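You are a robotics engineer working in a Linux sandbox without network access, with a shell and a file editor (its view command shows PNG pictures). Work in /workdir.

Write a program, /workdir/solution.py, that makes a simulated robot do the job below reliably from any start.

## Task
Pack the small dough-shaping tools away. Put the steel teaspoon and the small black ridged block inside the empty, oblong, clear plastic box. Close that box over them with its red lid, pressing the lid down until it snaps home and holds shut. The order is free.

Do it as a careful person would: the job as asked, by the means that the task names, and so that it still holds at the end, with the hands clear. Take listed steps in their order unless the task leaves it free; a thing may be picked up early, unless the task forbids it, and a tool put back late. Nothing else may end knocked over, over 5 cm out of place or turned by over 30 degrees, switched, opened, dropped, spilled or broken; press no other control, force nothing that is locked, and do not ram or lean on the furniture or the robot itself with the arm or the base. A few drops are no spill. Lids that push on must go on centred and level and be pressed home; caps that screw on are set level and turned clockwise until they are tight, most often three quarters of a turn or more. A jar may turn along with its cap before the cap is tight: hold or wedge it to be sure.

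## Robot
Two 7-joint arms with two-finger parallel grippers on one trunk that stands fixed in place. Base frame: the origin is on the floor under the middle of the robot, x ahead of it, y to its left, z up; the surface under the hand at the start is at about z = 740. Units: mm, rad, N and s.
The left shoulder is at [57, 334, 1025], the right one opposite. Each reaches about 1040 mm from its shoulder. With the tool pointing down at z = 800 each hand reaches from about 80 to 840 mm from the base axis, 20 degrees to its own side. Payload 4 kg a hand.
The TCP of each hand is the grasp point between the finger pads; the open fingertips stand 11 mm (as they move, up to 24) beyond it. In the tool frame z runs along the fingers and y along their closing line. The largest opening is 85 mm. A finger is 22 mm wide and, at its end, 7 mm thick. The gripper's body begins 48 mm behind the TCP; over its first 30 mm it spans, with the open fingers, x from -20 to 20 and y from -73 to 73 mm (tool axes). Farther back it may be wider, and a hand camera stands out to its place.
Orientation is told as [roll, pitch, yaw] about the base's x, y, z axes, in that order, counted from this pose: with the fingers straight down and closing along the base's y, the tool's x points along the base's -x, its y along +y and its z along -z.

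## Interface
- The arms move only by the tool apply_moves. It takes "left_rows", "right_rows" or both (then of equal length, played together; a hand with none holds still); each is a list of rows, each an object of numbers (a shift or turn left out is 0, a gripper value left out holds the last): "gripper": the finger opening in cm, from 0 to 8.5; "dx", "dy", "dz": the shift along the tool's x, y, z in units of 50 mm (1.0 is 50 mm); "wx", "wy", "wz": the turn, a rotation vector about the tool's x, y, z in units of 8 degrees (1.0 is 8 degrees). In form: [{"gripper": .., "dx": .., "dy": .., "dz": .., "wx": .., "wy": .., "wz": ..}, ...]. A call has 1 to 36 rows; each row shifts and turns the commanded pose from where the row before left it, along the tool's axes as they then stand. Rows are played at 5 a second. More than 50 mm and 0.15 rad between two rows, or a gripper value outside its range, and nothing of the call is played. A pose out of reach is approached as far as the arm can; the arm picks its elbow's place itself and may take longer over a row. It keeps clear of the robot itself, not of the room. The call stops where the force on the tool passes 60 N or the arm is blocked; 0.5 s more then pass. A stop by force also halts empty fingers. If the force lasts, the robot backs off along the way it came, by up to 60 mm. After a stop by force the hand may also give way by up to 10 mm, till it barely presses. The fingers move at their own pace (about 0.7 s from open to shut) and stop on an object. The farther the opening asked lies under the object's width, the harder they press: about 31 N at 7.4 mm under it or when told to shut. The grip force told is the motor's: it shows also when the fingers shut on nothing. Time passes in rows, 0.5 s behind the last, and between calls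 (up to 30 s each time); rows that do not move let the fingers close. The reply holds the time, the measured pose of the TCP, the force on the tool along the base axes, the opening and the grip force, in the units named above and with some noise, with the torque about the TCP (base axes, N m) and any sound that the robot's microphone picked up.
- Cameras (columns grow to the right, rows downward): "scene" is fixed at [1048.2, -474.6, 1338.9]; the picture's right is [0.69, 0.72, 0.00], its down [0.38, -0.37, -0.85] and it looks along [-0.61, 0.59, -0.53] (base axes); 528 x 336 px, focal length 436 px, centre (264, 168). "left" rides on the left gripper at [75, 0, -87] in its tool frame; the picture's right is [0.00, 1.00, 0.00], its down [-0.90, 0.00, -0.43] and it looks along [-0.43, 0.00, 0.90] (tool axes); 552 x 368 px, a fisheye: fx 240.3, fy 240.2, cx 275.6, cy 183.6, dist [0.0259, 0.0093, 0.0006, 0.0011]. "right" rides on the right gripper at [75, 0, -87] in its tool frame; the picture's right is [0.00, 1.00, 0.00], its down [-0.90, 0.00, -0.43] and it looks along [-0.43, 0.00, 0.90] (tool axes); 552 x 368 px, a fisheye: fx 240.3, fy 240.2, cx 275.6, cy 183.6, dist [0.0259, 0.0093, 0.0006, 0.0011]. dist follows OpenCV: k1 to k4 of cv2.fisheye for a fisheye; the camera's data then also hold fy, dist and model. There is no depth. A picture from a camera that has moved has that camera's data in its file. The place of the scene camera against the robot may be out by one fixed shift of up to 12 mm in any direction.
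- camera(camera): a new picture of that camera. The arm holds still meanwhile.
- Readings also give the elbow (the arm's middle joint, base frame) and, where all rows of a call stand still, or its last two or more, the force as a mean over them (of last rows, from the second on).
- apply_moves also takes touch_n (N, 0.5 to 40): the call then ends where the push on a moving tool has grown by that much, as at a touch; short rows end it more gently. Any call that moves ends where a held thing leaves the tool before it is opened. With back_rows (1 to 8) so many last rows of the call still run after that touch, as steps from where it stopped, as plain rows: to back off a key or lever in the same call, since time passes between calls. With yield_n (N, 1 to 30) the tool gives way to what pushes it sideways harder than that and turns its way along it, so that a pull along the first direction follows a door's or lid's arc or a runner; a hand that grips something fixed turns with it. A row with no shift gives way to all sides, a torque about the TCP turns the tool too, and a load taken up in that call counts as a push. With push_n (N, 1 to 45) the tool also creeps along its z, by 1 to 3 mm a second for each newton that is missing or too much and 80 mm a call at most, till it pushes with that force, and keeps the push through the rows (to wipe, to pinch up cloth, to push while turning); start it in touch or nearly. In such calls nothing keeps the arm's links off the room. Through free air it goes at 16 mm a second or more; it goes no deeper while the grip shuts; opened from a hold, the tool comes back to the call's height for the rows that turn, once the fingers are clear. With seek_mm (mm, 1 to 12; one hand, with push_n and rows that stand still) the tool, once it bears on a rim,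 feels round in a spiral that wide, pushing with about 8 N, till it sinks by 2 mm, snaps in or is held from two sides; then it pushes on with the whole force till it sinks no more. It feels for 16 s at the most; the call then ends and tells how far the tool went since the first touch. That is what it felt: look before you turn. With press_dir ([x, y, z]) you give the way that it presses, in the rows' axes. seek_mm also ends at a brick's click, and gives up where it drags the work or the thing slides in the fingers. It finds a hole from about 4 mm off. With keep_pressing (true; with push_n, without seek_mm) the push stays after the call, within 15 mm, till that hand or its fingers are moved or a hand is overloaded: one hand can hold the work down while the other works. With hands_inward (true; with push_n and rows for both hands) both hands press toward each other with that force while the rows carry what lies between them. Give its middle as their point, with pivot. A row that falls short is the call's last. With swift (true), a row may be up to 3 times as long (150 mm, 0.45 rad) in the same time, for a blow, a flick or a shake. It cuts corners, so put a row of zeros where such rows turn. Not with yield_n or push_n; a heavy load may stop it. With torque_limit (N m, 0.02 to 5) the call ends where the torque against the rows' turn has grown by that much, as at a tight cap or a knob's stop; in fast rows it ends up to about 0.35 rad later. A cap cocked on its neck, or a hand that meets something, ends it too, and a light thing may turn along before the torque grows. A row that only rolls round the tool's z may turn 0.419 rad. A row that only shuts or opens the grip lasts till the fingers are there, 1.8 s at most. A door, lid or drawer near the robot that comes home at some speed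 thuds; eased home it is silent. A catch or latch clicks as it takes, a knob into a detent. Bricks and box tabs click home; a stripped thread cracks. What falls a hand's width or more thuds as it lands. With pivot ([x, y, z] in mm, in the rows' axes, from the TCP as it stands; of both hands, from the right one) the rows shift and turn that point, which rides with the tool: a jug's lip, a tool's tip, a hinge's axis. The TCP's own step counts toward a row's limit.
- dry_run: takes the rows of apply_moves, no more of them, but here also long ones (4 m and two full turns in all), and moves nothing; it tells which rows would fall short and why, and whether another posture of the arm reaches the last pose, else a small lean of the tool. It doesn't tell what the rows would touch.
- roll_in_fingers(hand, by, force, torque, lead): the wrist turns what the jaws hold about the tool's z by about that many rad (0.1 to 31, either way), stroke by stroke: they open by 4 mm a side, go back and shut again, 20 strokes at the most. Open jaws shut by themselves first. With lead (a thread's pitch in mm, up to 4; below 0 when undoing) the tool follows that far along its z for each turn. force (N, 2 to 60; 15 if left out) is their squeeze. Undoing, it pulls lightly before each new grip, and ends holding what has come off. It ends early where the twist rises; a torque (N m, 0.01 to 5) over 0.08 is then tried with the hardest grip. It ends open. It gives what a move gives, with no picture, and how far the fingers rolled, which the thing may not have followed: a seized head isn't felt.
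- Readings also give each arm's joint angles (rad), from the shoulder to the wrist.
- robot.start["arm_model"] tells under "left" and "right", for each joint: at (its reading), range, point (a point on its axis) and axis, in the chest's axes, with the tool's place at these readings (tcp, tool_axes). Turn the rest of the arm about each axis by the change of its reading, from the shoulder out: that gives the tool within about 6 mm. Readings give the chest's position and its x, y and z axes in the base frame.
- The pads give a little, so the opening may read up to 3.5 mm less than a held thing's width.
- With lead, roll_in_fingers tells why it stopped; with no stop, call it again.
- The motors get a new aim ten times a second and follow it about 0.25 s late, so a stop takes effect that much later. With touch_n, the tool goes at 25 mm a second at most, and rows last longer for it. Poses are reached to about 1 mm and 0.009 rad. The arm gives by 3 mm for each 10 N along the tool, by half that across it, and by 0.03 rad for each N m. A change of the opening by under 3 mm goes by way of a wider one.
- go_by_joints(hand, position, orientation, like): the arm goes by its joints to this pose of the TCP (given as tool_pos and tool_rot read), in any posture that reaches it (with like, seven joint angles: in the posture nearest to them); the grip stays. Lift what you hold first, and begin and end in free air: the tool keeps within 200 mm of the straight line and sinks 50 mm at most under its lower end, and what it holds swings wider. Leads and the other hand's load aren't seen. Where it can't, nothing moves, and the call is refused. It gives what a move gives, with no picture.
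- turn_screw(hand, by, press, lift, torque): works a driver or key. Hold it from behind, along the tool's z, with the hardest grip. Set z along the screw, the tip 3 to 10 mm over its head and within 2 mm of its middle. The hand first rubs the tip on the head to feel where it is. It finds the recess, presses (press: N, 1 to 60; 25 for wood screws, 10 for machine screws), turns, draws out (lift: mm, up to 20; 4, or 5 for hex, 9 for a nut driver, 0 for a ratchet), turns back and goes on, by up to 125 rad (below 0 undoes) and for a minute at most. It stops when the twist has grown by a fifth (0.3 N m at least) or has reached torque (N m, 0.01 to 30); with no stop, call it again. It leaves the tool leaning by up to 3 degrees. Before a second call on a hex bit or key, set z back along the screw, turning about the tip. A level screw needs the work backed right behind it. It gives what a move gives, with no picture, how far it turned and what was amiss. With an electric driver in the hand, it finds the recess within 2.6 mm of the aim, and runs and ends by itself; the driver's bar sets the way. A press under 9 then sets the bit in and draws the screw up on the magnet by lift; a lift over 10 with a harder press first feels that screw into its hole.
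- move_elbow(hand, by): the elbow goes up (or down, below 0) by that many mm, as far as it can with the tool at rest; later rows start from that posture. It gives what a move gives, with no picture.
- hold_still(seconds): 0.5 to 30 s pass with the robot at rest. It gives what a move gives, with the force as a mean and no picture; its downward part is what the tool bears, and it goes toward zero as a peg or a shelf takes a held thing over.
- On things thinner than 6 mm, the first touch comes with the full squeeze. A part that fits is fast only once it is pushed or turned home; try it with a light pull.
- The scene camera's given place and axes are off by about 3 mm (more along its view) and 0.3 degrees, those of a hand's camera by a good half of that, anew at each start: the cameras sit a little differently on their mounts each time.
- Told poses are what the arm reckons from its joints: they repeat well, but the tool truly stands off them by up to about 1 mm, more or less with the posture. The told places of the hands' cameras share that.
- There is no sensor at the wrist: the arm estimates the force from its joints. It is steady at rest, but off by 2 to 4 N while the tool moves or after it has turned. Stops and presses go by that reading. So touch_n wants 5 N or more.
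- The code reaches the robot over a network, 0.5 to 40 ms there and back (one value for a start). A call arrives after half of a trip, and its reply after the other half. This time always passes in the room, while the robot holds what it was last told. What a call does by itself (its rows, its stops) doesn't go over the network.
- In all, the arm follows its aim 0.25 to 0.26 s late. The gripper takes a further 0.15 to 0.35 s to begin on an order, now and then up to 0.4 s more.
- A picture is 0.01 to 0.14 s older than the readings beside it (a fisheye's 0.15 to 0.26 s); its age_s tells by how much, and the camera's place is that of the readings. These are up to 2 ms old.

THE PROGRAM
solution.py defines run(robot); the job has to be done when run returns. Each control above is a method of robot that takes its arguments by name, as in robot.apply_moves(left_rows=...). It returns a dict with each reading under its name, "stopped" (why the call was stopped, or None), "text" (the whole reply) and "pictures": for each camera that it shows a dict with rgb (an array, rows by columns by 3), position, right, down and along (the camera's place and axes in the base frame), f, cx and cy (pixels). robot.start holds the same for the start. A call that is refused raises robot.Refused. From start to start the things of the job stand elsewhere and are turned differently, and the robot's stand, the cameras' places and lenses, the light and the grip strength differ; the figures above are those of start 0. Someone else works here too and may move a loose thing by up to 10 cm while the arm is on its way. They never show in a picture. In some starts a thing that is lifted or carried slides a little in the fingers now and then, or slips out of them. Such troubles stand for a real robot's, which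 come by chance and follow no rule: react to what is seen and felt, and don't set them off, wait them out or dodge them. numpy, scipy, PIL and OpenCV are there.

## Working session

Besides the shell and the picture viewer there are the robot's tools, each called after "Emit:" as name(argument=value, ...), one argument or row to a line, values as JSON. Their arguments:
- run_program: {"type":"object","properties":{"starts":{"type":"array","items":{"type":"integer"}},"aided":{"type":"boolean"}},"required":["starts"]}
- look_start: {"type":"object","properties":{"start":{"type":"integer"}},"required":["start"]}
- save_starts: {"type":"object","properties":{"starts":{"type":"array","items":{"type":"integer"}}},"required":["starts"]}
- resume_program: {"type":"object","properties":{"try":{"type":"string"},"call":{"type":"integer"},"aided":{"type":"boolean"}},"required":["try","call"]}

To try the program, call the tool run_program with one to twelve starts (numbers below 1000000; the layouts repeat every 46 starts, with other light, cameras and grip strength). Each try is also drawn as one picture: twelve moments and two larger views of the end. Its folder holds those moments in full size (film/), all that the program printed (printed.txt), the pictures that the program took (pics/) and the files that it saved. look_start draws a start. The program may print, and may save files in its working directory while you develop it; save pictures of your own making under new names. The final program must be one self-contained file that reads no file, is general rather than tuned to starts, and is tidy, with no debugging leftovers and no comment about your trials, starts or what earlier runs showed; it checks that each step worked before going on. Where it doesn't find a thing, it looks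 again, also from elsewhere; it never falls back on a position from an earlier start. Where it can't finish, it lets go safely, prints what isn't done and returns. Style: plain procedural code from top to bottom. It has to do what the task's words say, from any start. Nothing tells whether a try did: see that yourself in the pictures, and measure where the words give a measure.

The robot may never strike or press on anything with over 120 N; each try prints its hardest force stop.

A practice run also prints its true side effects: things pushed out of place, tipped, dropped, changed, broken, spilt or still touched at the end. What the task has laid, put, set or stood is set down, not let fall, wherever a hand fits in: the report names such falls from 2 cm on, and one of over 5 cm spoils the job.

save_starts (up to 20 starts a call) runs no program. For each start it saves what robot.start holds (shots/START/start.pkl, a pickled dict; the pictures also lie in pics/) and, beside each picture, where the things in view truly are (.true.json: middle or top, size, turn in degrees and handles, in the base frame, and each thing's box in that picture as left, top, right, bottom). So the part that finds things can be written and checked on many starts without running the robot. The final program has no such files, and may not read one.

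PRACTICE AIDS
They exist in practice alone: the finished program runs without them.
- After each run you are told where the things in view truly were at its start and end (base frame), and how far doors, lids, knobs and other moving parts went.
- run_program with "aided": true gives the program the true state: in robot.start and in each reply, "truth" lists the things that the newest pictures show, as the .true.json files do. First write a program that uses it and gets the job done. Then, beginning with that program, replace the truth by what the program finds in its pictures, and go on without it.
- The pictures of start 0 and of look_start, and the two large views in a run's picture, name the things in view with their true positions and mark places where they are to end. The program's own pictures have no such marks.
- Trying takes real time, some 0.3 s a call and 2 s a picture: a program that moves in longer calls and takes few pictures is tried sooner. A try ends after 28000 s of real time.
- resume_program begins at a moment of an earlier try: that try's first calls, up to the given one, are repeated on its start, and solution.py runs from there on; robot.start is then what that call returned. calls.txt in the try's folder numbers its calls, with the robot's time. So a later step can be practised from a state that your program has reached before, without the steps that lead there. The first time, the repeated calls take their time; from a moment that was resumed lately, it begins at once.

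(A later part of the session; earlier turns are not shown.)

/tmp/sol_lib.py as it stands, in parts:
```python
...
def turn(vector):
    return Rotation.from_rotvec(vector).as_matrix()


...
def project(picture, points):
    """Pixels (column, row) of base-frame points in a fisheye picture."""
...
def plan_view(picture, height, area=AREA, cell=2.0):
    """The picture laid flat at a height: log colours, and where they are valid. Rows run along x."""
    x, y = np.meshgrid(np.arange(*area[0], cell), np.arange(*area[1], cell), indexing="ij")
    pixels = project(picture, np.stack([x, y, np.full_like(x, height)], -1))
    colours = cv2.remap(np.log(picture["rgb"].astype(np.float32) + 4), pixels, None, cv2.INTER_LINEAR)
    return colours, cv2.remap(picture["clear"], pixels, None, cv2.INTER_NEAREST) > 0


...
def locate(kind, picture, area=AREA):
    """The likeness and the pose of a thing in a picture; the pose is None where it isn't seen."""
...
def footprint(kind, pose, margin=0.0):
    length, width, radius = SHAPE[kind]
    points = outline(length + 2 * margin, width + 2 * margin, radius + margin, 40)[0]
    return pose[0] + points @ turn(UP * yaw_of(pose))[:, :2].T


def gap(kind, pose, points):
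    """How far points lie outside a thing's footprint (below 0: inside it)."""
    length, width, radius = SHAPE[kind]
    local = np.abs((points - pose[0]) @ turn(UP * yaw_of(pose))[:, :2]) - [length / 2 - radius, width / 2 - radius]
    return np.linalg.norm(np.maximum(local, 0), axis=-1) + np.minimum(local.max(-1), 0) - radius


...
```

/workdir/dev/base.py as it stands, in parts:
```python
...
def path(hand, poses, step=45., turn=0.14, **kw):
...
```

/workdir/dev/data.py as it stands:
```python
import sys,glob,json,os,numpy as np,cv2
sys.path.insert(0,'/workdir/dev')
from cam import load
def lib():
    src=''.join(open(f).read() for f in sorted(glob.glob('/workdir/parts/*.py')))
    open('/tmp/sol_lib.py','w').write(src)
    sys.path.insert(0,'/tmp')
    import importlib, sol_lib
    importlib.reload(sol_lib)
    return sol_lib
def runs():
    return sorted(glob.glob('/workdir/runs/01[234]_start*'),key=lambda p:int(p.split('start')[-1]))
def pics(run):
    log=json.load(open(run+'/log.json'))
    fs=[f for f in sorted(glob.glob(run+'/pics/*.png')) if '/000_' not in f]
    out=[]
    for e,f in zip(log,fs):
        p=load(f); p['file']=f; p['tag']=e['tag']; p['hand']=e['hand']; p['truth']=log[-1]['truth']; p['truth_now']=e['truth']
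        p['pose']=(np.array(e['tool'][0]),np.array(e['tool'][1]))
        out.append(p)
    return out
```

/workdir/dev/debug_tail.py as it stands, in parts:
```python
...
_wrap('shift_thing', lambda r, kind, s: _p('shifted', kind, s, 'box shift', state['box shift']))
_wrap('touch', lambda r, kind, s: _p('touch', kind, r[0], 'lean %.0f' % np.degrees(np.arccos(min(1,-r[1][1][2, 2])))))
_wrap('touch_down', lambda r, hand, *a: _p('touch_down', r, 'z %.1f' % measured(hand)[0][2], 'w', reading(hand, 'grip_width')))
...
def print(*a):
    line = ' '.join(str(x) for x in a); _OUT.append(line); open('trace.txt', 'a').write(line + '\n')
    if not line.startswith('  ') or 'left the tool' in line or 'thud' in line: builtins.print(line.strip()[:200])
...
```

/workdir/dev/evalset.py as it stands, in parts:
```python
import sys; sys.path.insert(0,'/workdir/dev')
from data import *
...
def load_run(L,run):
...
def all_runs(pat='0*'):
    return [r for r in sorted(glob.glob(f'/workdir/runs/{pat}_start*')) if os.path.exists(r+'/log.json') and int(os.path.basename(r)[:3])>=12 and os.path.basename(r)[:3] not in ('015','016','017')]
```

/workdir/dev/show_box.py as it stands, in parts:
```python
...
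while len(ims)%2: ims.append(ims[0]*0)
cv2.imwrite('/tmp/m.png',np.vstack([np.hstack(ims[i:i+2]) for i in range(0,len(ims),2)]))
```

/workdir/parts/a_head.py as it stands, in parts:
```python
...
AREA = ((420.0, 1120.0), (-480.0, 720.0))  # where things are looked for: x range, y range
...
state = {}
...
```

```bash
cd /workdir && for s in 3 9 25; do echo == $s; head -62 runs/022_start$s/trace.txt | grep -v "touch_down\|TOUCH" | cut -c1-190 | head -$([ $s = 9 ] && echo 16 || echo 42); done; echo; grep -v "touch_down\|TOUCH" runs/022_start12/trace.txt | tail -28 | cut -c1-220
```

```text
== 3
  #15 survey box at [804.9  83.3 801. ] yaw 113 err [ 1.9 -1.7] -0.6 truez 770.0 tilt 0
  #15 survey lid at [ 730.2 -169.5  753. ] yaw -90 err [0.2 0.5] -0.4 truez 753.0 tilt 3
  #15 survey spoon at [972.2 158.3 747. ] yaw 152 err [7.2 2.3] -3.8 truez 747.0 tilt 0
  #15 survey block at [933.1  -8.7 747. ] yaw 77 err [4.1 1.3] -5.5 truez 746.0 tilt 0
  #15 edge 554.0
  #15 rearrange ['block', 'spoon'] ('spoon', array([-225.,   90.,    0.]))
  #17 spot spoon at [962.3 158.  747. ] yaw 158 err [-2.7  2. ] 1.9 truez 747.0 tilt 0
  #17 rearrange ['block', 'spoon'] ('spoon', array([-210.,  150.,    0.]))
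  #21 touch spoon left lean 32
  #27 spot spoon at [753.4 305.7 747. ] yaw 156 err [-2.6  0.7] -0.3 truez 747.0 tilt 0
  #27 shifted spoon [-210.  150.    0.] box shift [0. 0. 0.]
  #27 plan spoon ('left', 0.35, 1, 1)
  #29 spot spoon at [752.4 305.6 747. ] yaw 156 err [-3.6  0.6] -0.3 truez 747.0 tilt 0
  #34 grip left spoon 5.9
  #37 spot box at [802.3  82.9 801. ] yaw 113 err [-0.7 -2.1] -0.5 truez 770.0 tilt 0
  #45 spot box at [805.5  81.7 801. ] yaw 113 err [ 1.5 -1.3] -0.6 truez 770.0 tilt 0
  #45 rearrange ['block'] ('box', array([-75.,  30.,   0.]))
  #47 spot box at [805.7  81.7 801. ] yaw 113 err [ 1.7 -1.3] -0.5 truez 770.0 tilt 0
  #47 rearrange ['block'] ('box', array([-75.,  30.,   0.]))
  #52 grip left box 7.2
  #58 spot box at [733.2 111.9 801. ] yaw 114 err [ 2.2 -1.1] 0.1 truez 770.0 tilt 0
  #58 shifted box [-75.  30.   0.] box shift [-72.5  30.2   0. ]
  #58 rearrange ['block'] ('block', array([-315.,  -30.,    0.]))
  #60 spot block at [930.8 -12.9 747. ] yaw 79 err [ 1.8 -2.9] -3.5 truez 746.0 tilt 0
  #60 rearrange ['block'] ('block', array([-300.,  -15.,    0.]))
  #65 touch block right lean 48
  #72 spot block at [639.8 -15.8 747. ] yaw 72 err [0.8 1.2] 4.5 truez 746.0 tilt 0
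  #72 shifted block [-300.  -15.    0.] box shift [-72.5  30.2   0. ]
  #72 plan block ('left', 0.0, 1, 1)
  #75 spot block at [639.5 -17.  747. ] yaw 69 err [ 0.5 -0. ] 2.4 truez 746.0 tilt 0
  #80 grip left block 60.8
  #83 spot box at [733.7 113.5 801. ] yaw 114 err [2.7 0.5] 0.1 truez 770.0 tilt 0
  #91 spot box at [733.1 111.7 801. ] yaw 114 err [ 2.1 -1.3] 0.0 truez 770.0 tilt 0
  #91 rearrange ['lid'] ('lid', array([-75.,  45.,   0.]))
  #94 spot lid at [ 732.  -170.1  753. ] yaw -90 err [ 2.  -0.1] -0.3 truez 753.0 tilt 3
  #94 rearrange ['lid'] ('lid', array([-75.,  45.,   0.]))
  #98 touch lid right lean 0
  #104 spot lid at [ 658.6 -127.5  753. ] yaw -90 err [1.6 0.5] -0.3 truez 753.0 tilt 3
  #104 shifted lid [-75.  45.   0.] box shift [-72.5  30.2   0. ]
  #107 spot box at [729.4 111.6 801. ] yaw 114 err [-1.6 -1.4] 0.2 truez 770.0 tilt 0
  #109 spot box at [732.8 115.3 801. ] yaw 114 err [1.8 2.3] 0.1 truez 770.0 tilt 0
  #109 MEASURE left box at [731.1 113.4 801. ] yaw 114 err [0.1 0.4] 0.1 truez 770.0 tilt 0
== 9
  #14 survey box at [891.6 -57.1 801. ] yaw 41 err [ 0.6 -1.1] -0.4 truez 770.0 tilt 0
  #14 survey lid at [ 781.2 -271.8  753. ] yaw -90 err [ 1.2 -1.8] 0.1 truez 753.0 tilt 3
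  #14 survey spoon at [748.8 172.9 747. ] yaw 57 err [1.8 0.9] 0.4 truez 747.0 tilt 0
  #14 survey block at [938.6 226.2 747. ] yaw 146 err [ 2.6 -1.8] -1.4 truez 746.0 tilt 0
  #14 edge 600.0
  #14 rearrange ['spoon', 'block'] ('box', array([-180.,   60.,    0.]))
  #17 spot box at [892.3 -57.6 801. ] yaw 41 err [ 1.3 -1.6] -0.4 truez 770.0 tilt 0
  #17 rearrange ['spoon', 'block'] ('box', array([-180.,   60.,    0.]))
While putting the spoon and the block in the box: the box is not in the grip, which reads 0.0 mm
  #24 rearrange ['spoon', 'block'] ('box', array([-180.,   60.,    0.]))
  #27 spot box at [967.1 -29.6 801. ] yaw 40 err [ 1.1 -0.6] 0.2 truez 770.0 tilt 0
While putting the spoon and the block in the box: no hand can bring the spoon or the block to the box
While putting the spoon and the block in the box: no hand can bring the spoon or the block to the box
While putting the spoon and the block in the box: no hand can bring the spoon or the block to the box
While putting the spoon and the block in the box: no hand can bring the spoon or the block to the box
While putting the spoon and the block in the box: no hand can bring the spoon or the block to the box
== 25
  #14 survey box at [904.8  47.1 801. ] yaw 170 err [5.8 5.1] -0.6 truez 770.0 tilt 0
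  #14 survey lid at [ 686.  -167.4  753. ] yaw -91 err [6.  2.6] -0.7 truez 753.0 tilt 3
  #14 survey spoon at [680.5 320.9 747. ] yaw -65 err [1.5 2.9] -0.3 truez 747.0 tilt 0
  #14 survey block at [790. 344. 747.] yaw 121 err [1. 2.] -2.5 truez 746.0 tilt 0
  #14 edge 508.0
  #14 rearrange ['spoon', 'block'] ('box', array([-195.,   30.,    0.]))
  #16 spot box at [899.7  44.1 801. ] yaw 171 err [0.7 2.1] 0.1 truez 770.0 tilt 0
  #16 rearrange ['spoon', 'block'] ('box', array([-180.,   60.,    0.]))
  #21 grip left box 8.0
  #27 spot box at [722.4 103.8 801. ] yaw 171 err [2.4 1.8] 0.1 truez 770.0 tilt 0
  #27 shifted box [-180.   60.    0.] box shift [-177.3   59.7    0. ]
  #27 plan block ('left', 0.17, 1, 0)
  #29 spot block at [787.4 343.1 747. ] yaw 122 err [-1.6  1.1] -1.3 truez 746.0 tilt 0
  #34 grip left block 60.0
  #37 spot box at [721.6 101.  801. ] yaw 171 err [ 1.6 -1. ] 0.1 truez 770.0 tilt 0
  #45 spot box at [722.1 103.8 801. ] yaw 171 err [2.1 1.8] 0.0 truez 770.0 tilt 0
  #45 plan spoon ('left', 0.0, 0, 1)
  #47 spot spoon at [681.6 317.3 747. ] yaw -63 err [ 2.6 -0.7] 1.5 truez 747.0 tilt 0
  #52 grip left spoon 6.5
  #55 spot box at [721.5 103.8 801. ] yaw 171 err [1.5 1.8] 0.0 truez 770.0 tilt 0
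  #63 spot box at [722.3 103.7 801. ] yaw 171 err [2.3 1.7] 0.0 truez 770.0 tilt 0
  #63 rearrange ['lid'] ('lid', array([-60.,  15.,   0.]))
  #66 spot lid at [ 683.6 -168.2  753. ] yaw -90 err [3.6 1.8] -0.4 truez 753.0 tilt 3
  #66 rearrange ['lid'] ('lid', array([-45.,  30.,   0.]))
  #70 touch lid right lean 0
  #76 spot lid at [ 639.4 -146.   753. ] yaw -90 err [3.4 2. ] -0.5 truez 753.0 tilt 3
  #76 shifted lid [-45.  30.   0.] box shift [-177.3   59.7    0. ]
  #79 spot box at [720.2 100.5 801. ] yaw 171 err [ 0.2 -1.5] 0.1 truez 770.0 tilt 0
  #81 spot box at [719.1 104.6 801. ] yaw 171 err [-0.9  2.6] -0.0 truez 770.0 tilt 0
  #81 MEASURE left box at [719.7 102.6 801. ] yaw 171 err [-0.3  0.6] 0.0 truez 770.0 tilt 0
  #83 spot lid at [ 635.9 -145.8  753. ] yaw -90 err [-0.1  2.2] -0.0 truez 753.0 tilt 3
  #85 spot lid None (true [636.0, -148.0, 753.0])
  #87 spot lid at [ 638.3 -147.   753. ] yaw -90 err [2.3 1. ] -0.3 truez 753.0 tilt 3
While shutting the box: the lid is not where it was
  #89 spot box at [719.2 105.1 801. ] yaw 171 err [-0.8  3.1] 0.1 truez 770.0 tilt 0
  #91 spot box at [721.2 100.6 801. ] yaw 171 err [ 1.2 -1.4] 0.1 truez 770.0 tilt 0
  #91 MEASURE left box at [720.2 102.8 801. ] yaw 171 err [0.2 0.8] 0.1 truez 770.0 tilt 0
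  #93 spot lid None (true [636.0, -148.0, 753.0])
  #95 spot lid at [ 638.8 -146.4  753. ] yaw -90 err [2.8 1.6] -0.2 truez 753.0 tilt 3
While shutting the box: the lid is not where it was
  #97 spot box at [719.7 105.2 801. ] yaw 171 err [-0.3  3.2] 0.1 truez 770.0 tilt 0
  #99 spot box at [721.  100.4 801. ] yaw 171 err [ 1.  -1.6] 0.2 truez 770.0 tilt 0

  #58 grip right box 7.2
  #64 spot box at [655.   28.9 801. ] yaw 92 err [-1.   2.9] -0.4 truez 770.0 tilt 0
  #64 shifted box [  0. 195.   0.] box shift [  0.9 196.9   0. ]
  #64 rearrange ['lid'] ('lid', array([-45., -15.,   0.]))
  #66 spot lid at [ 779.5 -217.1  753. ] yaw -90 err [-0.5  2.9] -0.0 truez 753.0 tilt 3
  #66 rearrange ['lid'] ('lid', array([-45.,   0.,   0.]))
  #70 touch lid right lean 8
  #76 spot lid at [ 732.3 -217.1  753. ] yaw -90 err [-0.7  2.9] -0.5 truez 753.0 tilt 3
  #76 shifted lid [-45.   0.   0.] box shift [  0.9 196.9   0. ]
  #78 spot box at [656.9  28.2 801. ] yaw 92 err [0.9 2.2] -0.2 truez 770.0 tilt 0
  #80 spot box at [653.6  26.8 801. ] yaw 92 err [-2.4  0.8] -0.4 truez 770.0 tilt 0
  #80 MEASURE right box at [655.2  27.5 801. ] yaw 92 err [-0.8  1.5] -0.3 truez 770.0 tilt 0
  #82 spot lid at [ 730.7 -219.2  753. ] yaw -90 err [-2.3  0.8] -0.5 truez 753.0 tilt 3
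  #84 spot lid at [ 734.1 -218.8  753. ] yaw -89 err [1.1 1.2] -0.5 truez 753.0 tilt 3
  #84 MEASURE right lid at [ 732.4 -219.   753. ] yaw -90 err [-0.6  1. ] -0.5 truez 753.0 tilt 3
  #92 grip right lid 49.9
  #93 in hand [91.2 -1.4  8.5] [ 0.8  0.1 -0.3] F [ 0.4  1.1 -1.3] dz -0.9 lid z 754.1 lid at [ 733.5 -222.9  754.1] yaw -89 err [0.5 1.1] 0.2 truez 753.0 tilt 3
  #96 spot box at [655.6  26.9 801. ] yaw 92 err [-0.4  0.9] -0.3 truez 770.0 tilt 0
  #98 in hand [94.2 -3.   9. ] [-0.6 -0.2 -0.3] F [ 0.3  1.1 -1.4] dz -1.0 lid z 888.7 lid at [651.6  -2.1 888.7] yaw 92 err [-2.4  1.9] 0.1 truez 888.0 tilt 21
  #102 in hand [93.8 -2.6  8.4] [-0.4 -0.  -0.5] F [ 0.8  0.7 -1.1] dz -1.3 lid z 802.9 lid at [653.2  31.3 802.9] yaw 92 err [-1.8  1.3] -0.5 truez 802.0 tilt 1
  #108 spot lid at [654.9  29.5 801. ] yaw 93 err [-0.1 -0.5] 0.5 truez 801.0 tilt 0
  #112 touch lid left lean 0
      #114 t=207.8 left stop= ['heard: snap'] F=[-3.6, 3.4, 19.0] w=0.0
  #118 spot lid at [654.   29.5 801. ] yaw 93 err [ 0.  -0.5] -0.5 truez 799.0 tilt 0
  #123 touch lid right lean 4
  #129 spot lid at [ 657.1 -153.   801. ] yaw 93 err [-0.9  3. ] -0.5 truez 799.0 tilt 0
  #129 shifted lid [  -0.8 -186.9   -0. ] box shift [ 4.  14.4  0. ]
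END clock 236.4 calls 130 cpu 23
```

```bash
cd /workdir && cat > dev/show_n.py <<'E'
# usage: show_n.py kind run:n ...   draws the picture of call n, truth outline green, clear mask dimmed
import sys; sys.path.insert(0,'/workdir/dev')
from evalset import *
L=lib(); ims=[]; kind=sys.argv[1]
for a in sys.argv[2:]:
    run,n=a.split(':')
    p=[p for p in load_run(L,'/workdir/runs/'+run) if p['n']==int(n)][0]
    im=p['rgb'][:,:,::-1].copy(); im[p['clear']==0]=im[p['clear']==0]*0.6+30
    t=p['truth'].get(kind)
    if t:
        z={'box':801,'lid':t['centre'][2]+5}.get(kind,t['centre'][2])
        for q in L.project(p,L.footprint(kind,(np.r_[t['centre'][:2],z],L.turn(L.UP*np.radians(t['yaw']))))): cv2.circle(im,tuple(int(v) for v in q),1,(0,255,0),-1)
        x,y,_=t['centre']
        if not p['held']: print(a,'lean %.0f'%np.degrees(np.arccos(-p['pose'][1][2,2])),'locate',L.locate(kind,p,((x-220,x+220),(y-220,y+220)))[0] if L.state.setdefault('things',{}) is not None else 0)
    cv2.putText(im,a,(5,15),0,0.45,(0,255,255)); ims.append(im)
while len(ims)%2: ims.append(ims[0]*0)
cv2.imwrite('/tmp/m.png',np.vstack([np.hstack(ims[i:i+2]) for i in range(0,len(ims),2)]))
E
python dev/show_n.py lid 022_start25:83 022_start25:85 022_start12:93 022_start12:98
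```

```text
022_start25:83 lean 9 locate 0.8614196181297302
022_start25:85 lean 9 locate 0.3231103718280792
```

View /tmp/m.png

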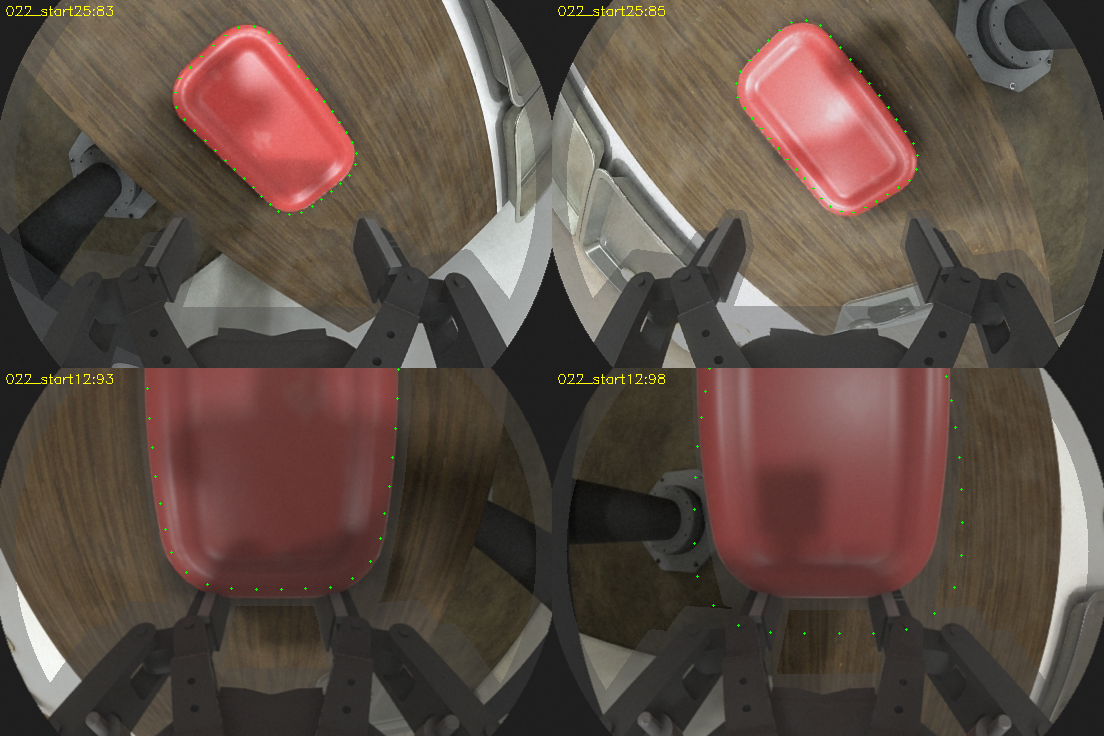

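```bash
cd /workdir && cat > /tmp/t.py <<'E'
import sys; sys.path.insert(0,'/workdir/dev')
from evalset import *
L=lib(); np.set_printoptions(precision=2,suppress=True,linewidth=200)
rows=[]
for r in all_runs():
    lid=[];mat=[];wood=[];box=[]
    for p in load_run(L,r):
        c,v=L.plan_view(p,757,cell=4.0); c=cv2.blur(c,(2,2))-p['wood']; red,light,blue=np.moveaxis(c,-1,0)
        x,y=np.meshgrid(np.arange(*L.AREA[0],4.),np.arange(*L.AREA[1],4.),indexing='ij'); P=np.stack([x,y,x*0],-1)
        t=p['truth'].get('lid')
        f=np.stack([red-light,blue-light],-1)
        if t and t['centre'][2]<760 and not p['held']:
            g=L.gap('lid',(np.array(t['centre']),L.turn(L.UP*np.radians(t['yaw']))),P); m=v&(g<-8)
            if m.sum()>300: lid.append(np.percentile(f[m]@[1,0.6],[5,25,50]))
            m=v&(g>40)&(light>p['mat']-0.2)&(x>t['centre'][0]+220)&(y>-100)&(y<150)&(x<t['centre'][0]+280)
            if m.sum()>100: mat.append(np.r_[np.median(f[m],0),np.percentile(f[m]@[1,0.6],90)])
            m=v&(g>10)&(abs(x-t['centre'][0])<150)&(y>-400)&(y<-150)
            if m.sum()>100: wood.append(np.percentile(f[m]@[1,0.6],[50,95]))
    if lid and mat: print(os.path.basename(r),'lid',np.min(lid,0),'mat',np.median(mat,0),np.max(mat,0)[2].round(2),'wood',np.max(wood,0))
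E
python /tmp/t.py; cat dev/t_loc.py
```

```text
012_start13 lid [0.52 0.64 0.75] mat [-0.13  0.22  0.  ] 0.02 wood [0.01 0.03]
012_start4 lid [0.53 0.71 0.78] mat [-0.16  0.26  0.  ] 0.0 wood [0.02 0.83]
012_start9 lid [0.47 0.62 0.72] mat [-0.15  0.22 -0.02] -0.01 wood [0.01 0.13]
013_start0 lid [0.52 0.68 0.77] mat [-0.16  0.23 -0.02] -0.0 wood [0.   0.05]
013_start1 lid [0.44 0.58 0.59] mat [-0.17  0.29  0.  ] 0.01 wood [0.01 0.03]
013_start10 lid [0.41 0.52 0.64] mat [-0.17  0.22 -0.03] -0.01 wood [0.   0.02]
013_start12 lid [0.44 0.6  0.71] mat [-0.16  0.24 -0.02] -0.01 wood [0.01 0.04]
013_start15 lid [0.46 0.62 0.72] mat [-0.2   0.24 -0.03] -0.02 wood [0.01 0.03]
013_start16 lid [0.57 0.73 0.76] mat [-0.17  0.27 -0.  ] 0.01 wood [0.01 0.05]
013_start17 lid [0.41 0.59 0.7 ] mat [-0.17  0.25 -0.01] -0.0 wood [0.01 0.04]
013_start19 lid [0.54 0.67 0.77] mat [-0.15  0.22 -0.02] -0.01 wood [0.   0.03]
013_start2 lid [0.53 0.72 0.8 ] mat [-0.15  0.22 -0.02] 0.0 wood [0.01 0.72]
013_start3 lid [0.41 0.52 0.63] mat [-0.16  0.25 -0.  ] 0.02 wood [0.   0.04]
013_start6 lid [0.45 0.57 0.72] mat [-0.17  0.25 -0.02] 0.05 wood [0.01 0.03]
013_start8 lid [0.58 0.71 0.79] mat [-0.16  0.24 -0.01] -0.0 wood [0.01 0.03]
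014_start22 lid [0.42 0.53 0.64] mat [-0.13  0.19 -0.01] -0.01 wood [-0.    0.02]
014_start23 lid [0.31 0.43 0.56] mat [-0.21  0.28 -0.04] -0.03 wood [0.01 0.03]
014_start24 lid [0.49 0.7  0.79] mat [-0.17  0.23 -0.02] -0.01 wood [0.   0.03]
014_start25 lid [0.33 0.49 0.66] mat [-0.14  0.21 -0.  ] 0.01 wood [-0.    0.03]
014_start29 lid [0.56 0.73 0.79] mat [-0.14  0.23 -0.01] 0.01 wood [0.01 0.55]
018_start0 lid [0.52 0.68 0.77] mat [-0.16  0.23 -0.02] -0.0 wood [0.   0.11]
018_start1 lid [0.46 0.57 0.7 ] mat [-0.18  0.29  0.  ] 0.01 wood [0.01 0.03]
019_start0 lid [0.52 0.68 0.76] mat [-0.17  0.24 -0.02] -0.0 wood [0.   0.04]
019_start1 lid [0.46 0.58 0.7 ] mat [-0.19  0.29 -0.02] 0.01 wood [0.01 0.03]
022_start12 lid [0.52 0.64 0.71] mat [-0.16  0.23 -0.02] -0.01 wood [0.01 0.03]
022_start25 lid [0.26 0.43 0.54] mat [-0.13  0.21  0.  ] 0.01 wood [0.   0.03]
022_start3 lid [0.33 0.49 0.6 ] mat [-0.16  0.27  0.01] 0.02 wood [0.   0.03]
022_start9 lid [0.6  0.73 0.79] mat [-0.16  0.22 -0.02] -0.01 wood [0.01 0.21]
import sys; sys.path.insert(0,'/workdir/dev')
from data import *
from multiprocessing import Pool
cv2.setNumThreads(1)
L=lib(); L.state['things']={}
np.set_printoptions(precision=1,suppress=True,linewidth=220,sign=' ')
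def job(r):
    P=pics(r); line=r.split('start')[-1].rjust(2); A={}
    for kind,tag in (('box','food box'),('lid','lid')):
        E=[];S=[]
        for p in P:
            if p['tag']!=tag: continue
            p['clear']=L.clear_pixels(p,p['pose'],85); p['wood'],p['mat']=L.table_colours(p)
            t=p['truth'][tag]; c=np.array(t['centre'],float); yaw=np.radians(t['yaw'])
            sc,pose=L.locate(kind,p,((c[0]-200,c[0]+200),(c[1]-200,c[1]+200)))
            S.append(sc)
            if pose is None: line+=' NONE'; continue
            dy=L.wrap(L.yaw_of(pose)-yaw) if kind=='lid' else L.wrap(2*(L.yaw_of(pose)-yaw))/2
            E.append(np.r_[pose[0]-c,np.degrees([dy,pose[1][2,0],pose[1][2,1]])])
        A[kind]=np.mean(E,0)
        line+=f" {kind} avg {np.mean(E,0)} diff {E[0]-E[-1]} sc {' '.join('%.2f'%s for s in S)} |"
    print(line); return A
if __name__=='__main__':
    with Pool(2) as P: R=P.map(job,runs())
    for k in ('box','lid'): print(k,np.mean([a[k] for a in R],0),np.std([a[k] for a in R],0))
```

```bash
cd /workdir && cat build.sh && wc -l parts/*.py dev/*.py && cat parts/a_head.py parts/b_geom.py parts/c_motion.py
```

```text
#!/bin/bash
cd /workdir; cat parts/*.py > solution.py
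[ "$1" = debug ] && cat dev/debug_tail.py >> solution.py
python -c "import ast;ast.parse(open('/workdir/solution.py').read())" && wc -l solution.py
   53 parts/a_head.py
   98 parts/b_geom.py
  133 parts/c_motion.py
  215 parts/d_vision.py
  102 parts/e_look.py
  242 parts/f_plan.py
  263 parts/g_task.py
   70 dev/base.py
   25 dev/cam.py
  227 dev/collect.py
   21 dev/data.py
   59 dev/debug_tail.py
   19 dev/evalset.py
   20 dev/layouts.py
   14 dev/mont.py
   11 dev/ov.py
   20 dev/show.py
   14 dev/show_box.py
   17 dev/show_n.py
   28 dev/t_box.py
   26 dev/t_fit.py
   25 dev/t_loc.py
   50 dev/t_plan.py
   35 dev/t_search.py
    8 dev/z.py
 1795 total
"""Pack the teaspoon and the ridged block into the clear box and snap its red lid shut.

The hand cameras find the things. What lies out of reach is drawn nearer under a fingertip; a box
that was drawn nearer is slid back once it is shut. The lid is held by its tab, hooked over the
box's near end, swung level and pressed home. Every step is checked and, if need be, tried again.

Lengths are mm and angles rad, in the base frame. A pose is (position, rotation matrix).
"""
import functools
import itertools

import cv2
import numpy as np
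from scipy import ndimage, optimize
from scipy.spatial.transform import Rotation

HANDS = ("left", "right")
TOOLS = ("block", "spoon")
UP = np.array([0.0, 0.0, 1.0])
TOOL_DOWN = np.diag([-1.0, 1.0, -1.0])
CAMERA_AT = np.array([75.0, 0.0, -87.0])
WRIST_TO_TCP = 309.5
REACH = 722.0  # shoulder to wrist, with the elbow still a little bent
OPEN = 85.0
REST = {"left": (480.0, 380.0, 1000.0), "right": (480.0, -330.0, 1000.0)}
EASY_POSTURE = [0.0, 0.5, 0.0, 1.4, 0.0, 1.3, 0.0]

TABLE = 740.0
FLOOR = TABLE + 4  # of the box
RIM = TABLE + 61
TRAVEL_Z = 860.0
AREA = ((420.0, 1120.0), (-480.0, 720.0))  # where things are looked for: x range, y range

# Footprints (length, width, corner radius), tops, and the heights of the things' own frames.
SHAPE = {"block": (60, 28, 2), "spoon": (140, 29, 14), "lid": (170, 98, 27), "box": (161, 89, 23)}
TOP = {"block": TABLE + 13, "spoon": TABLE + 14, "lid": TABLE + 27, "box": RIM}
HEIGHT = {"block": TABLE + 7, "spoon": TABLE + 7, "lid": TABLE + 13, "box": RIM}
BULK = {"block": [((-31, -15, -7), (31, 15, 7))], "lid": [((-88, -50, -9), (86, 50, 9))],
        "spoon": [((-72, -4, -5), (24, 4, 7)), ((22, -15, -7), (72, 15, 5))]}
LEAST_LIKENESS = {"block": 0.75, "spoon": 0.65, "lid": 0.6, "box": 0.25}

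# Openings on the way down to a thing, on it, and to let it go.
GRIP = {"block": (80.0, 60.0, 72.0), "spoon": (36.0, 6.0, 14.0), "box": (35.0, 7.0, 35.0), "lid": (60.0, 50.0, 60.0)}
PITCHES = (0.0, 0.17, -0.17, 0.35, -0.35)
LID_IN_HAND = np.array([93.9, 0.0, 9.3]), np.diag([1.0, -1.0, -1.0])  # held by its tab, in the tool frame

state = {}


class Setback(Exception):
    """A step did not work this time."""


# ---------------------------------------------------------------- geometry

def turn(vector):
    return Rotation.from_rotvec(vector).as_matrix()


def heading(angle):
    return np.array([np.cos(angle), np.sin(angle), 0.0])


def wrap(angle):
    return (angle + np.pi) % (2 * np.pi) - np.pi


def yaw_of(pose):
    return np.arctan2(pose[1][1, 0], pose[1][0, 0])


def tool_axes(azimuth, lean=0.0, towards=0.0):
    """Fingers down with the camera on the side `azimuth`, then swung by `lean` to point `towards`."""
    return turn(np.cross(heading(towards), UP) * lean) @ turn(UP * (azimuth + np.pi)) @ TOOL_DOWN


def swing_and_azimuth(axes):
    """The inverse of tool_axes: the swing as a rotation vector, and the camera's azimuth."""
    normal = np.cross(-UP, axes[:, 2])
    size = np.linalg.norm(normal)
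    swing = normal * np.arctan2(size, -axes[2, 2]) / max(size, 1e-9)
    camera_side = turn(-swing) @ axes[:, 0]
    return swing, np.arctan2(camera_side[1], camera_side[0])


def tip_length(opening):
    """How far the fingertips stand beyond the TCP; they swing on their links."""
    return np.sqrt(57.5 ** 2 - (opening / 2 - 5.5) ** 2) - 33.0


def gripper_blocks(opening):
    """The gripper as blocks (low corner, high corner) in the tool frame."""
    half, tip = opening / 2, tip_length(opening)
    side = [((-11, half, tip - 20), (11, half + 8, tip)),
            ((-12, half, tip - 45), (12, half + 15, tip - 20)),
            ((-20, half, tip - 60), (20, half + 31, tip - 45)),
            ((-20, half, -78), (20, max(half + 31, 64), tip - 60))]
    mirrored = [((a[0], -b[1], a[2]), (b[0], -a[1], b[2])) for a, b in side]
    return side + mirrored + [((-20, -40, -78), (20, 40, -54)), ((-40, -45, -200), (40, 45, -70))]


def block_points(low, high, spacing):
    counts = [int(np.ceil((b - a) / spacing)) + 1 for a, b in zip(low, high)]
    return np.array(list(itertools.product(*map(np.linspace, low, high, counts))))


@functools.lru_cache
def gripper_points(opening):
    return np.concatenate([block_points(low, high, 6.0) for low, high in gripper_blocks(opening)])


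def shoulder(hand):
    return state["shoulder"][hand]


def bearing(hand, point):
    offset = point - shoulder(hand)
    return np.arctan2(offset[1], offset[0])


def wrist(pose):
    return pose[0] - WRIST_TO_TCP * pose[1][:, 2]


def wrist_roll(hand, pose):
    """The roll of the hand against its arm: 0 with the camera facing away from the shoulder."""
    return wrap(swing_and_azimuth(pose[1])[1] - bearing(hand, wrist(pose)))


def reachable(hand, pose, spare=0.0):
    return (np.linalg.norm(wrist(pose) - shoulder(hand)) < REACH - spare
            and abs(wrist_roll(hand, pose)) < 2.45)


def compose(pose, inner):
    return pose[0] + pose[1] @ inner[0], pose[1] @ inner[1]


def inverse(pose):
    return -pose[1].T @ pose[0], pose[1].T


def raised(pose, height):
    return pose[0] + UP * height, pose[1]


def apart(one, other):
    """How far two places of an oblong thing differ, its turn counted in."""
    return np.linalg.norm((one[0] - other[0])[:2]) + 25 * abs(wrap(2 * (yaw_of(one) - yaw_of(other))))


# ---------------------------------------------------------------- motion

def reading(hand, name):
    return np.array(state["reply"][f"{hand}_{name}"], float)


def measured(hand):
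    axes = Rotation.from_euler("xyz", reading(hand, "tool_rot")).as_matrix() @ TOOL_DOWN
    return reading(hand, "tool_pos"), axes


def rows_between(start, end, step):
    spin = Rotation.from_matrix(start[1].T @ end[1]).as_rotvec()
    count = int(max(1, np.ceil(np.linalg.norm(end[0] - start[0]) / step),
                    np.ceil(np.linalg.norm(spin) / 0.14)))
    rows = []
    for i in range(count):
        shift = (start[1] @ turn(spin * i / count)).T @ (end[0] - start[0])
        values = np.r_[shift / 50, spin / np.radians(8)] / count
        rows.append(dict(zip(("dx", "dy", "dz", "wx", "wy", "wz"), values.tolist())))
    return rows


def play(hand, rows, **options):
    """Play one call's rows. Returns why the hand stopped short, or None."""
    reply = state["reply"] = state["robot"].apply_moves(**{f"{hand}_rows": rows}, **options)
    state["snapped"] |= "snap" in reply["text"]
    why = reply["stopped"] or ("out of reach" if "out of reach" in reply["text"] else None)
    if why:
        state["aim"][hand] = measured(hand)
    return why


def follow(hand, poses, step=40.0, **options):
    """Move straight from pose to pose. Returns why the hand stopped short, or None."""
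    stops = [state["aim"][hand]] + list(poses)
    rows = [row for a, b in zip(stops, stops[1:]) for row in rows_between(a, b, step)]
    state["aim"][hand] = stops[-1]
    for first in range(0, len(rows), 36):
        why = play(hand, rows[first:first + 36], **options)
        if why:
            return why
    return None


def move(hand, poses, step=40.0):
    """Move straight from pose to pose; a Setback if the hand doesn't get there."""
    why = follow(hand, poses, step)
    if why == "out of reach" and np.linalg.norm(state["aim"][hand][0] - poses[-1][0]) < 40:
        why = follow(hand, poses[-1:], step)
    if why:
        raise Setback(f"the {hand} hand stopped short: {why}")


def touch_down(hand, pose, above, below=0.0):
    """Go down to a pose, the last stretch by feel. Returns how far above it the hand met something, or None."""
    move(hand, [raised(pose, above)], step=20.0)
    why = follow(hand, [raised(pose, -below)], step=4.0, touch_n=5)
    if why and "force" not in why:
        raise Setback(f"the {hand} hand stopped short: {why}")
    return measured(hand)[0][2] - pose[0][2] if why else None


def set_opening(hand, opening):
    if state["opening"][hand] != opening:
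        state["opening"][hand] = None if play(hand, [{"gripper": opening / 10}]) else opening


def within_reach(hand, pose):
    """The pose, drawn level towards the shoulder as far as the arm needs."""
    offset = wrist(pose) - shoulder(hand)
    level = np.hypot(*offset[:2])
    excess = max(0.0, level - np.sqrt((REACH + 4) ** 2 - offset[2] ** 2))
    return pose[0] - excess * offset * [1, 1, 0] / level, pose[1]


def rise(hand):
    follow(hand, [raised(state["aim"][hand], 62)], step=15.0)


def go_over(hand, goal, height, step):
    """Go over the things to a pose, rolling the wrist the way round that its joint allows."""
    start = state["aim"][hand]
    joints = reading(hand, "joint angles")
    roll = (joints[6] + joints[4] * np.cos(joints[5])) * (1 if hand == "right" else -1)
    swing_a, azimuth_a = swing_and_azimuth(start[1])
    expected = bearing(hand, wrist(start)) + roll
    azimuth_a = expected + wrap(azimuth_a - expected)
    swing_b = swing_and_azimuth(goal[1])[0]
    azimuth_b = bearing(hand, wrist(goal)) + wrist_roll(hand, goal)
    a, b = (p + UP * max(0.0, height - p[2]) for p in (start[0], goal[0]))
    count = 1 + int(max(np.linalg.norm(b - a) / step,
                        np.hypot(azimuth_b - azimuth_a, np.linalg.norm(swing_b - swing_a)) / 0.13))
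    way = [within_reach(hand, (a + (b - a) * s,
                               turn(swing_a + (swing_b - swing_a) * s)
                               @ tool_axes(azimuth_a + (azimuth_b - azimuth_a) * s)))
           for s in np.linspace(0, 1, count + 1)]
    move(hand, way + [goal], step=step + 5)


def rest(hand):
    """Draw a hand back, and out of the shoulder's reversed posture, which shortens its reach."""
    pose = np.array(REST[hand]), tool_axes(0.0)
    go_over(hand, pose, TRAVEL_Z, 40.0)
    if reading(hand, "joint angles")[1] < 0:
        state["reply"] = state["robot"].go_by_joints(hand=hand, position=list(REST[hand]),
                                                     orientation=[0.0, 0.0, np.pi], like=EASY_POSTURE)
        state["aim"][hand] = measured(hand)
    state["busy"].discard(hand)


def travel(hand, goal, height=TRAVEL_Z, step=40.0):
    """Bring a hand to a pose, with the other one out of its way."""
    for other in state["busy"] - {hand}:
        rest(other)
    state["busy"].add(hand)
    go_over(hand, goal, height, step)


def view_pose(hand, target, distance, azimuth, sight):
    """The most upright pose from which the camera sees the target along `sight` (tool axes), or None."""
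    towards = bearing(hand, target)
    sight = np.array(sight) / np.linalg.norm(sight)
    for lean in np.radians(np.arange(0, 61, 3)):
        axes = tool_axes(towards if azimuth is None else azimuth, lean, towards)
        position = target - axes @ (sight * distance + CAMERA_AT)
        back = -axes @ sight
        pose = position + back * max(0.0, 850 - position[2]) / max(back[2], 0.5), axes
        if reachable(hand, pose) and pose[0][2] > 849:
            return pose
    return None
```

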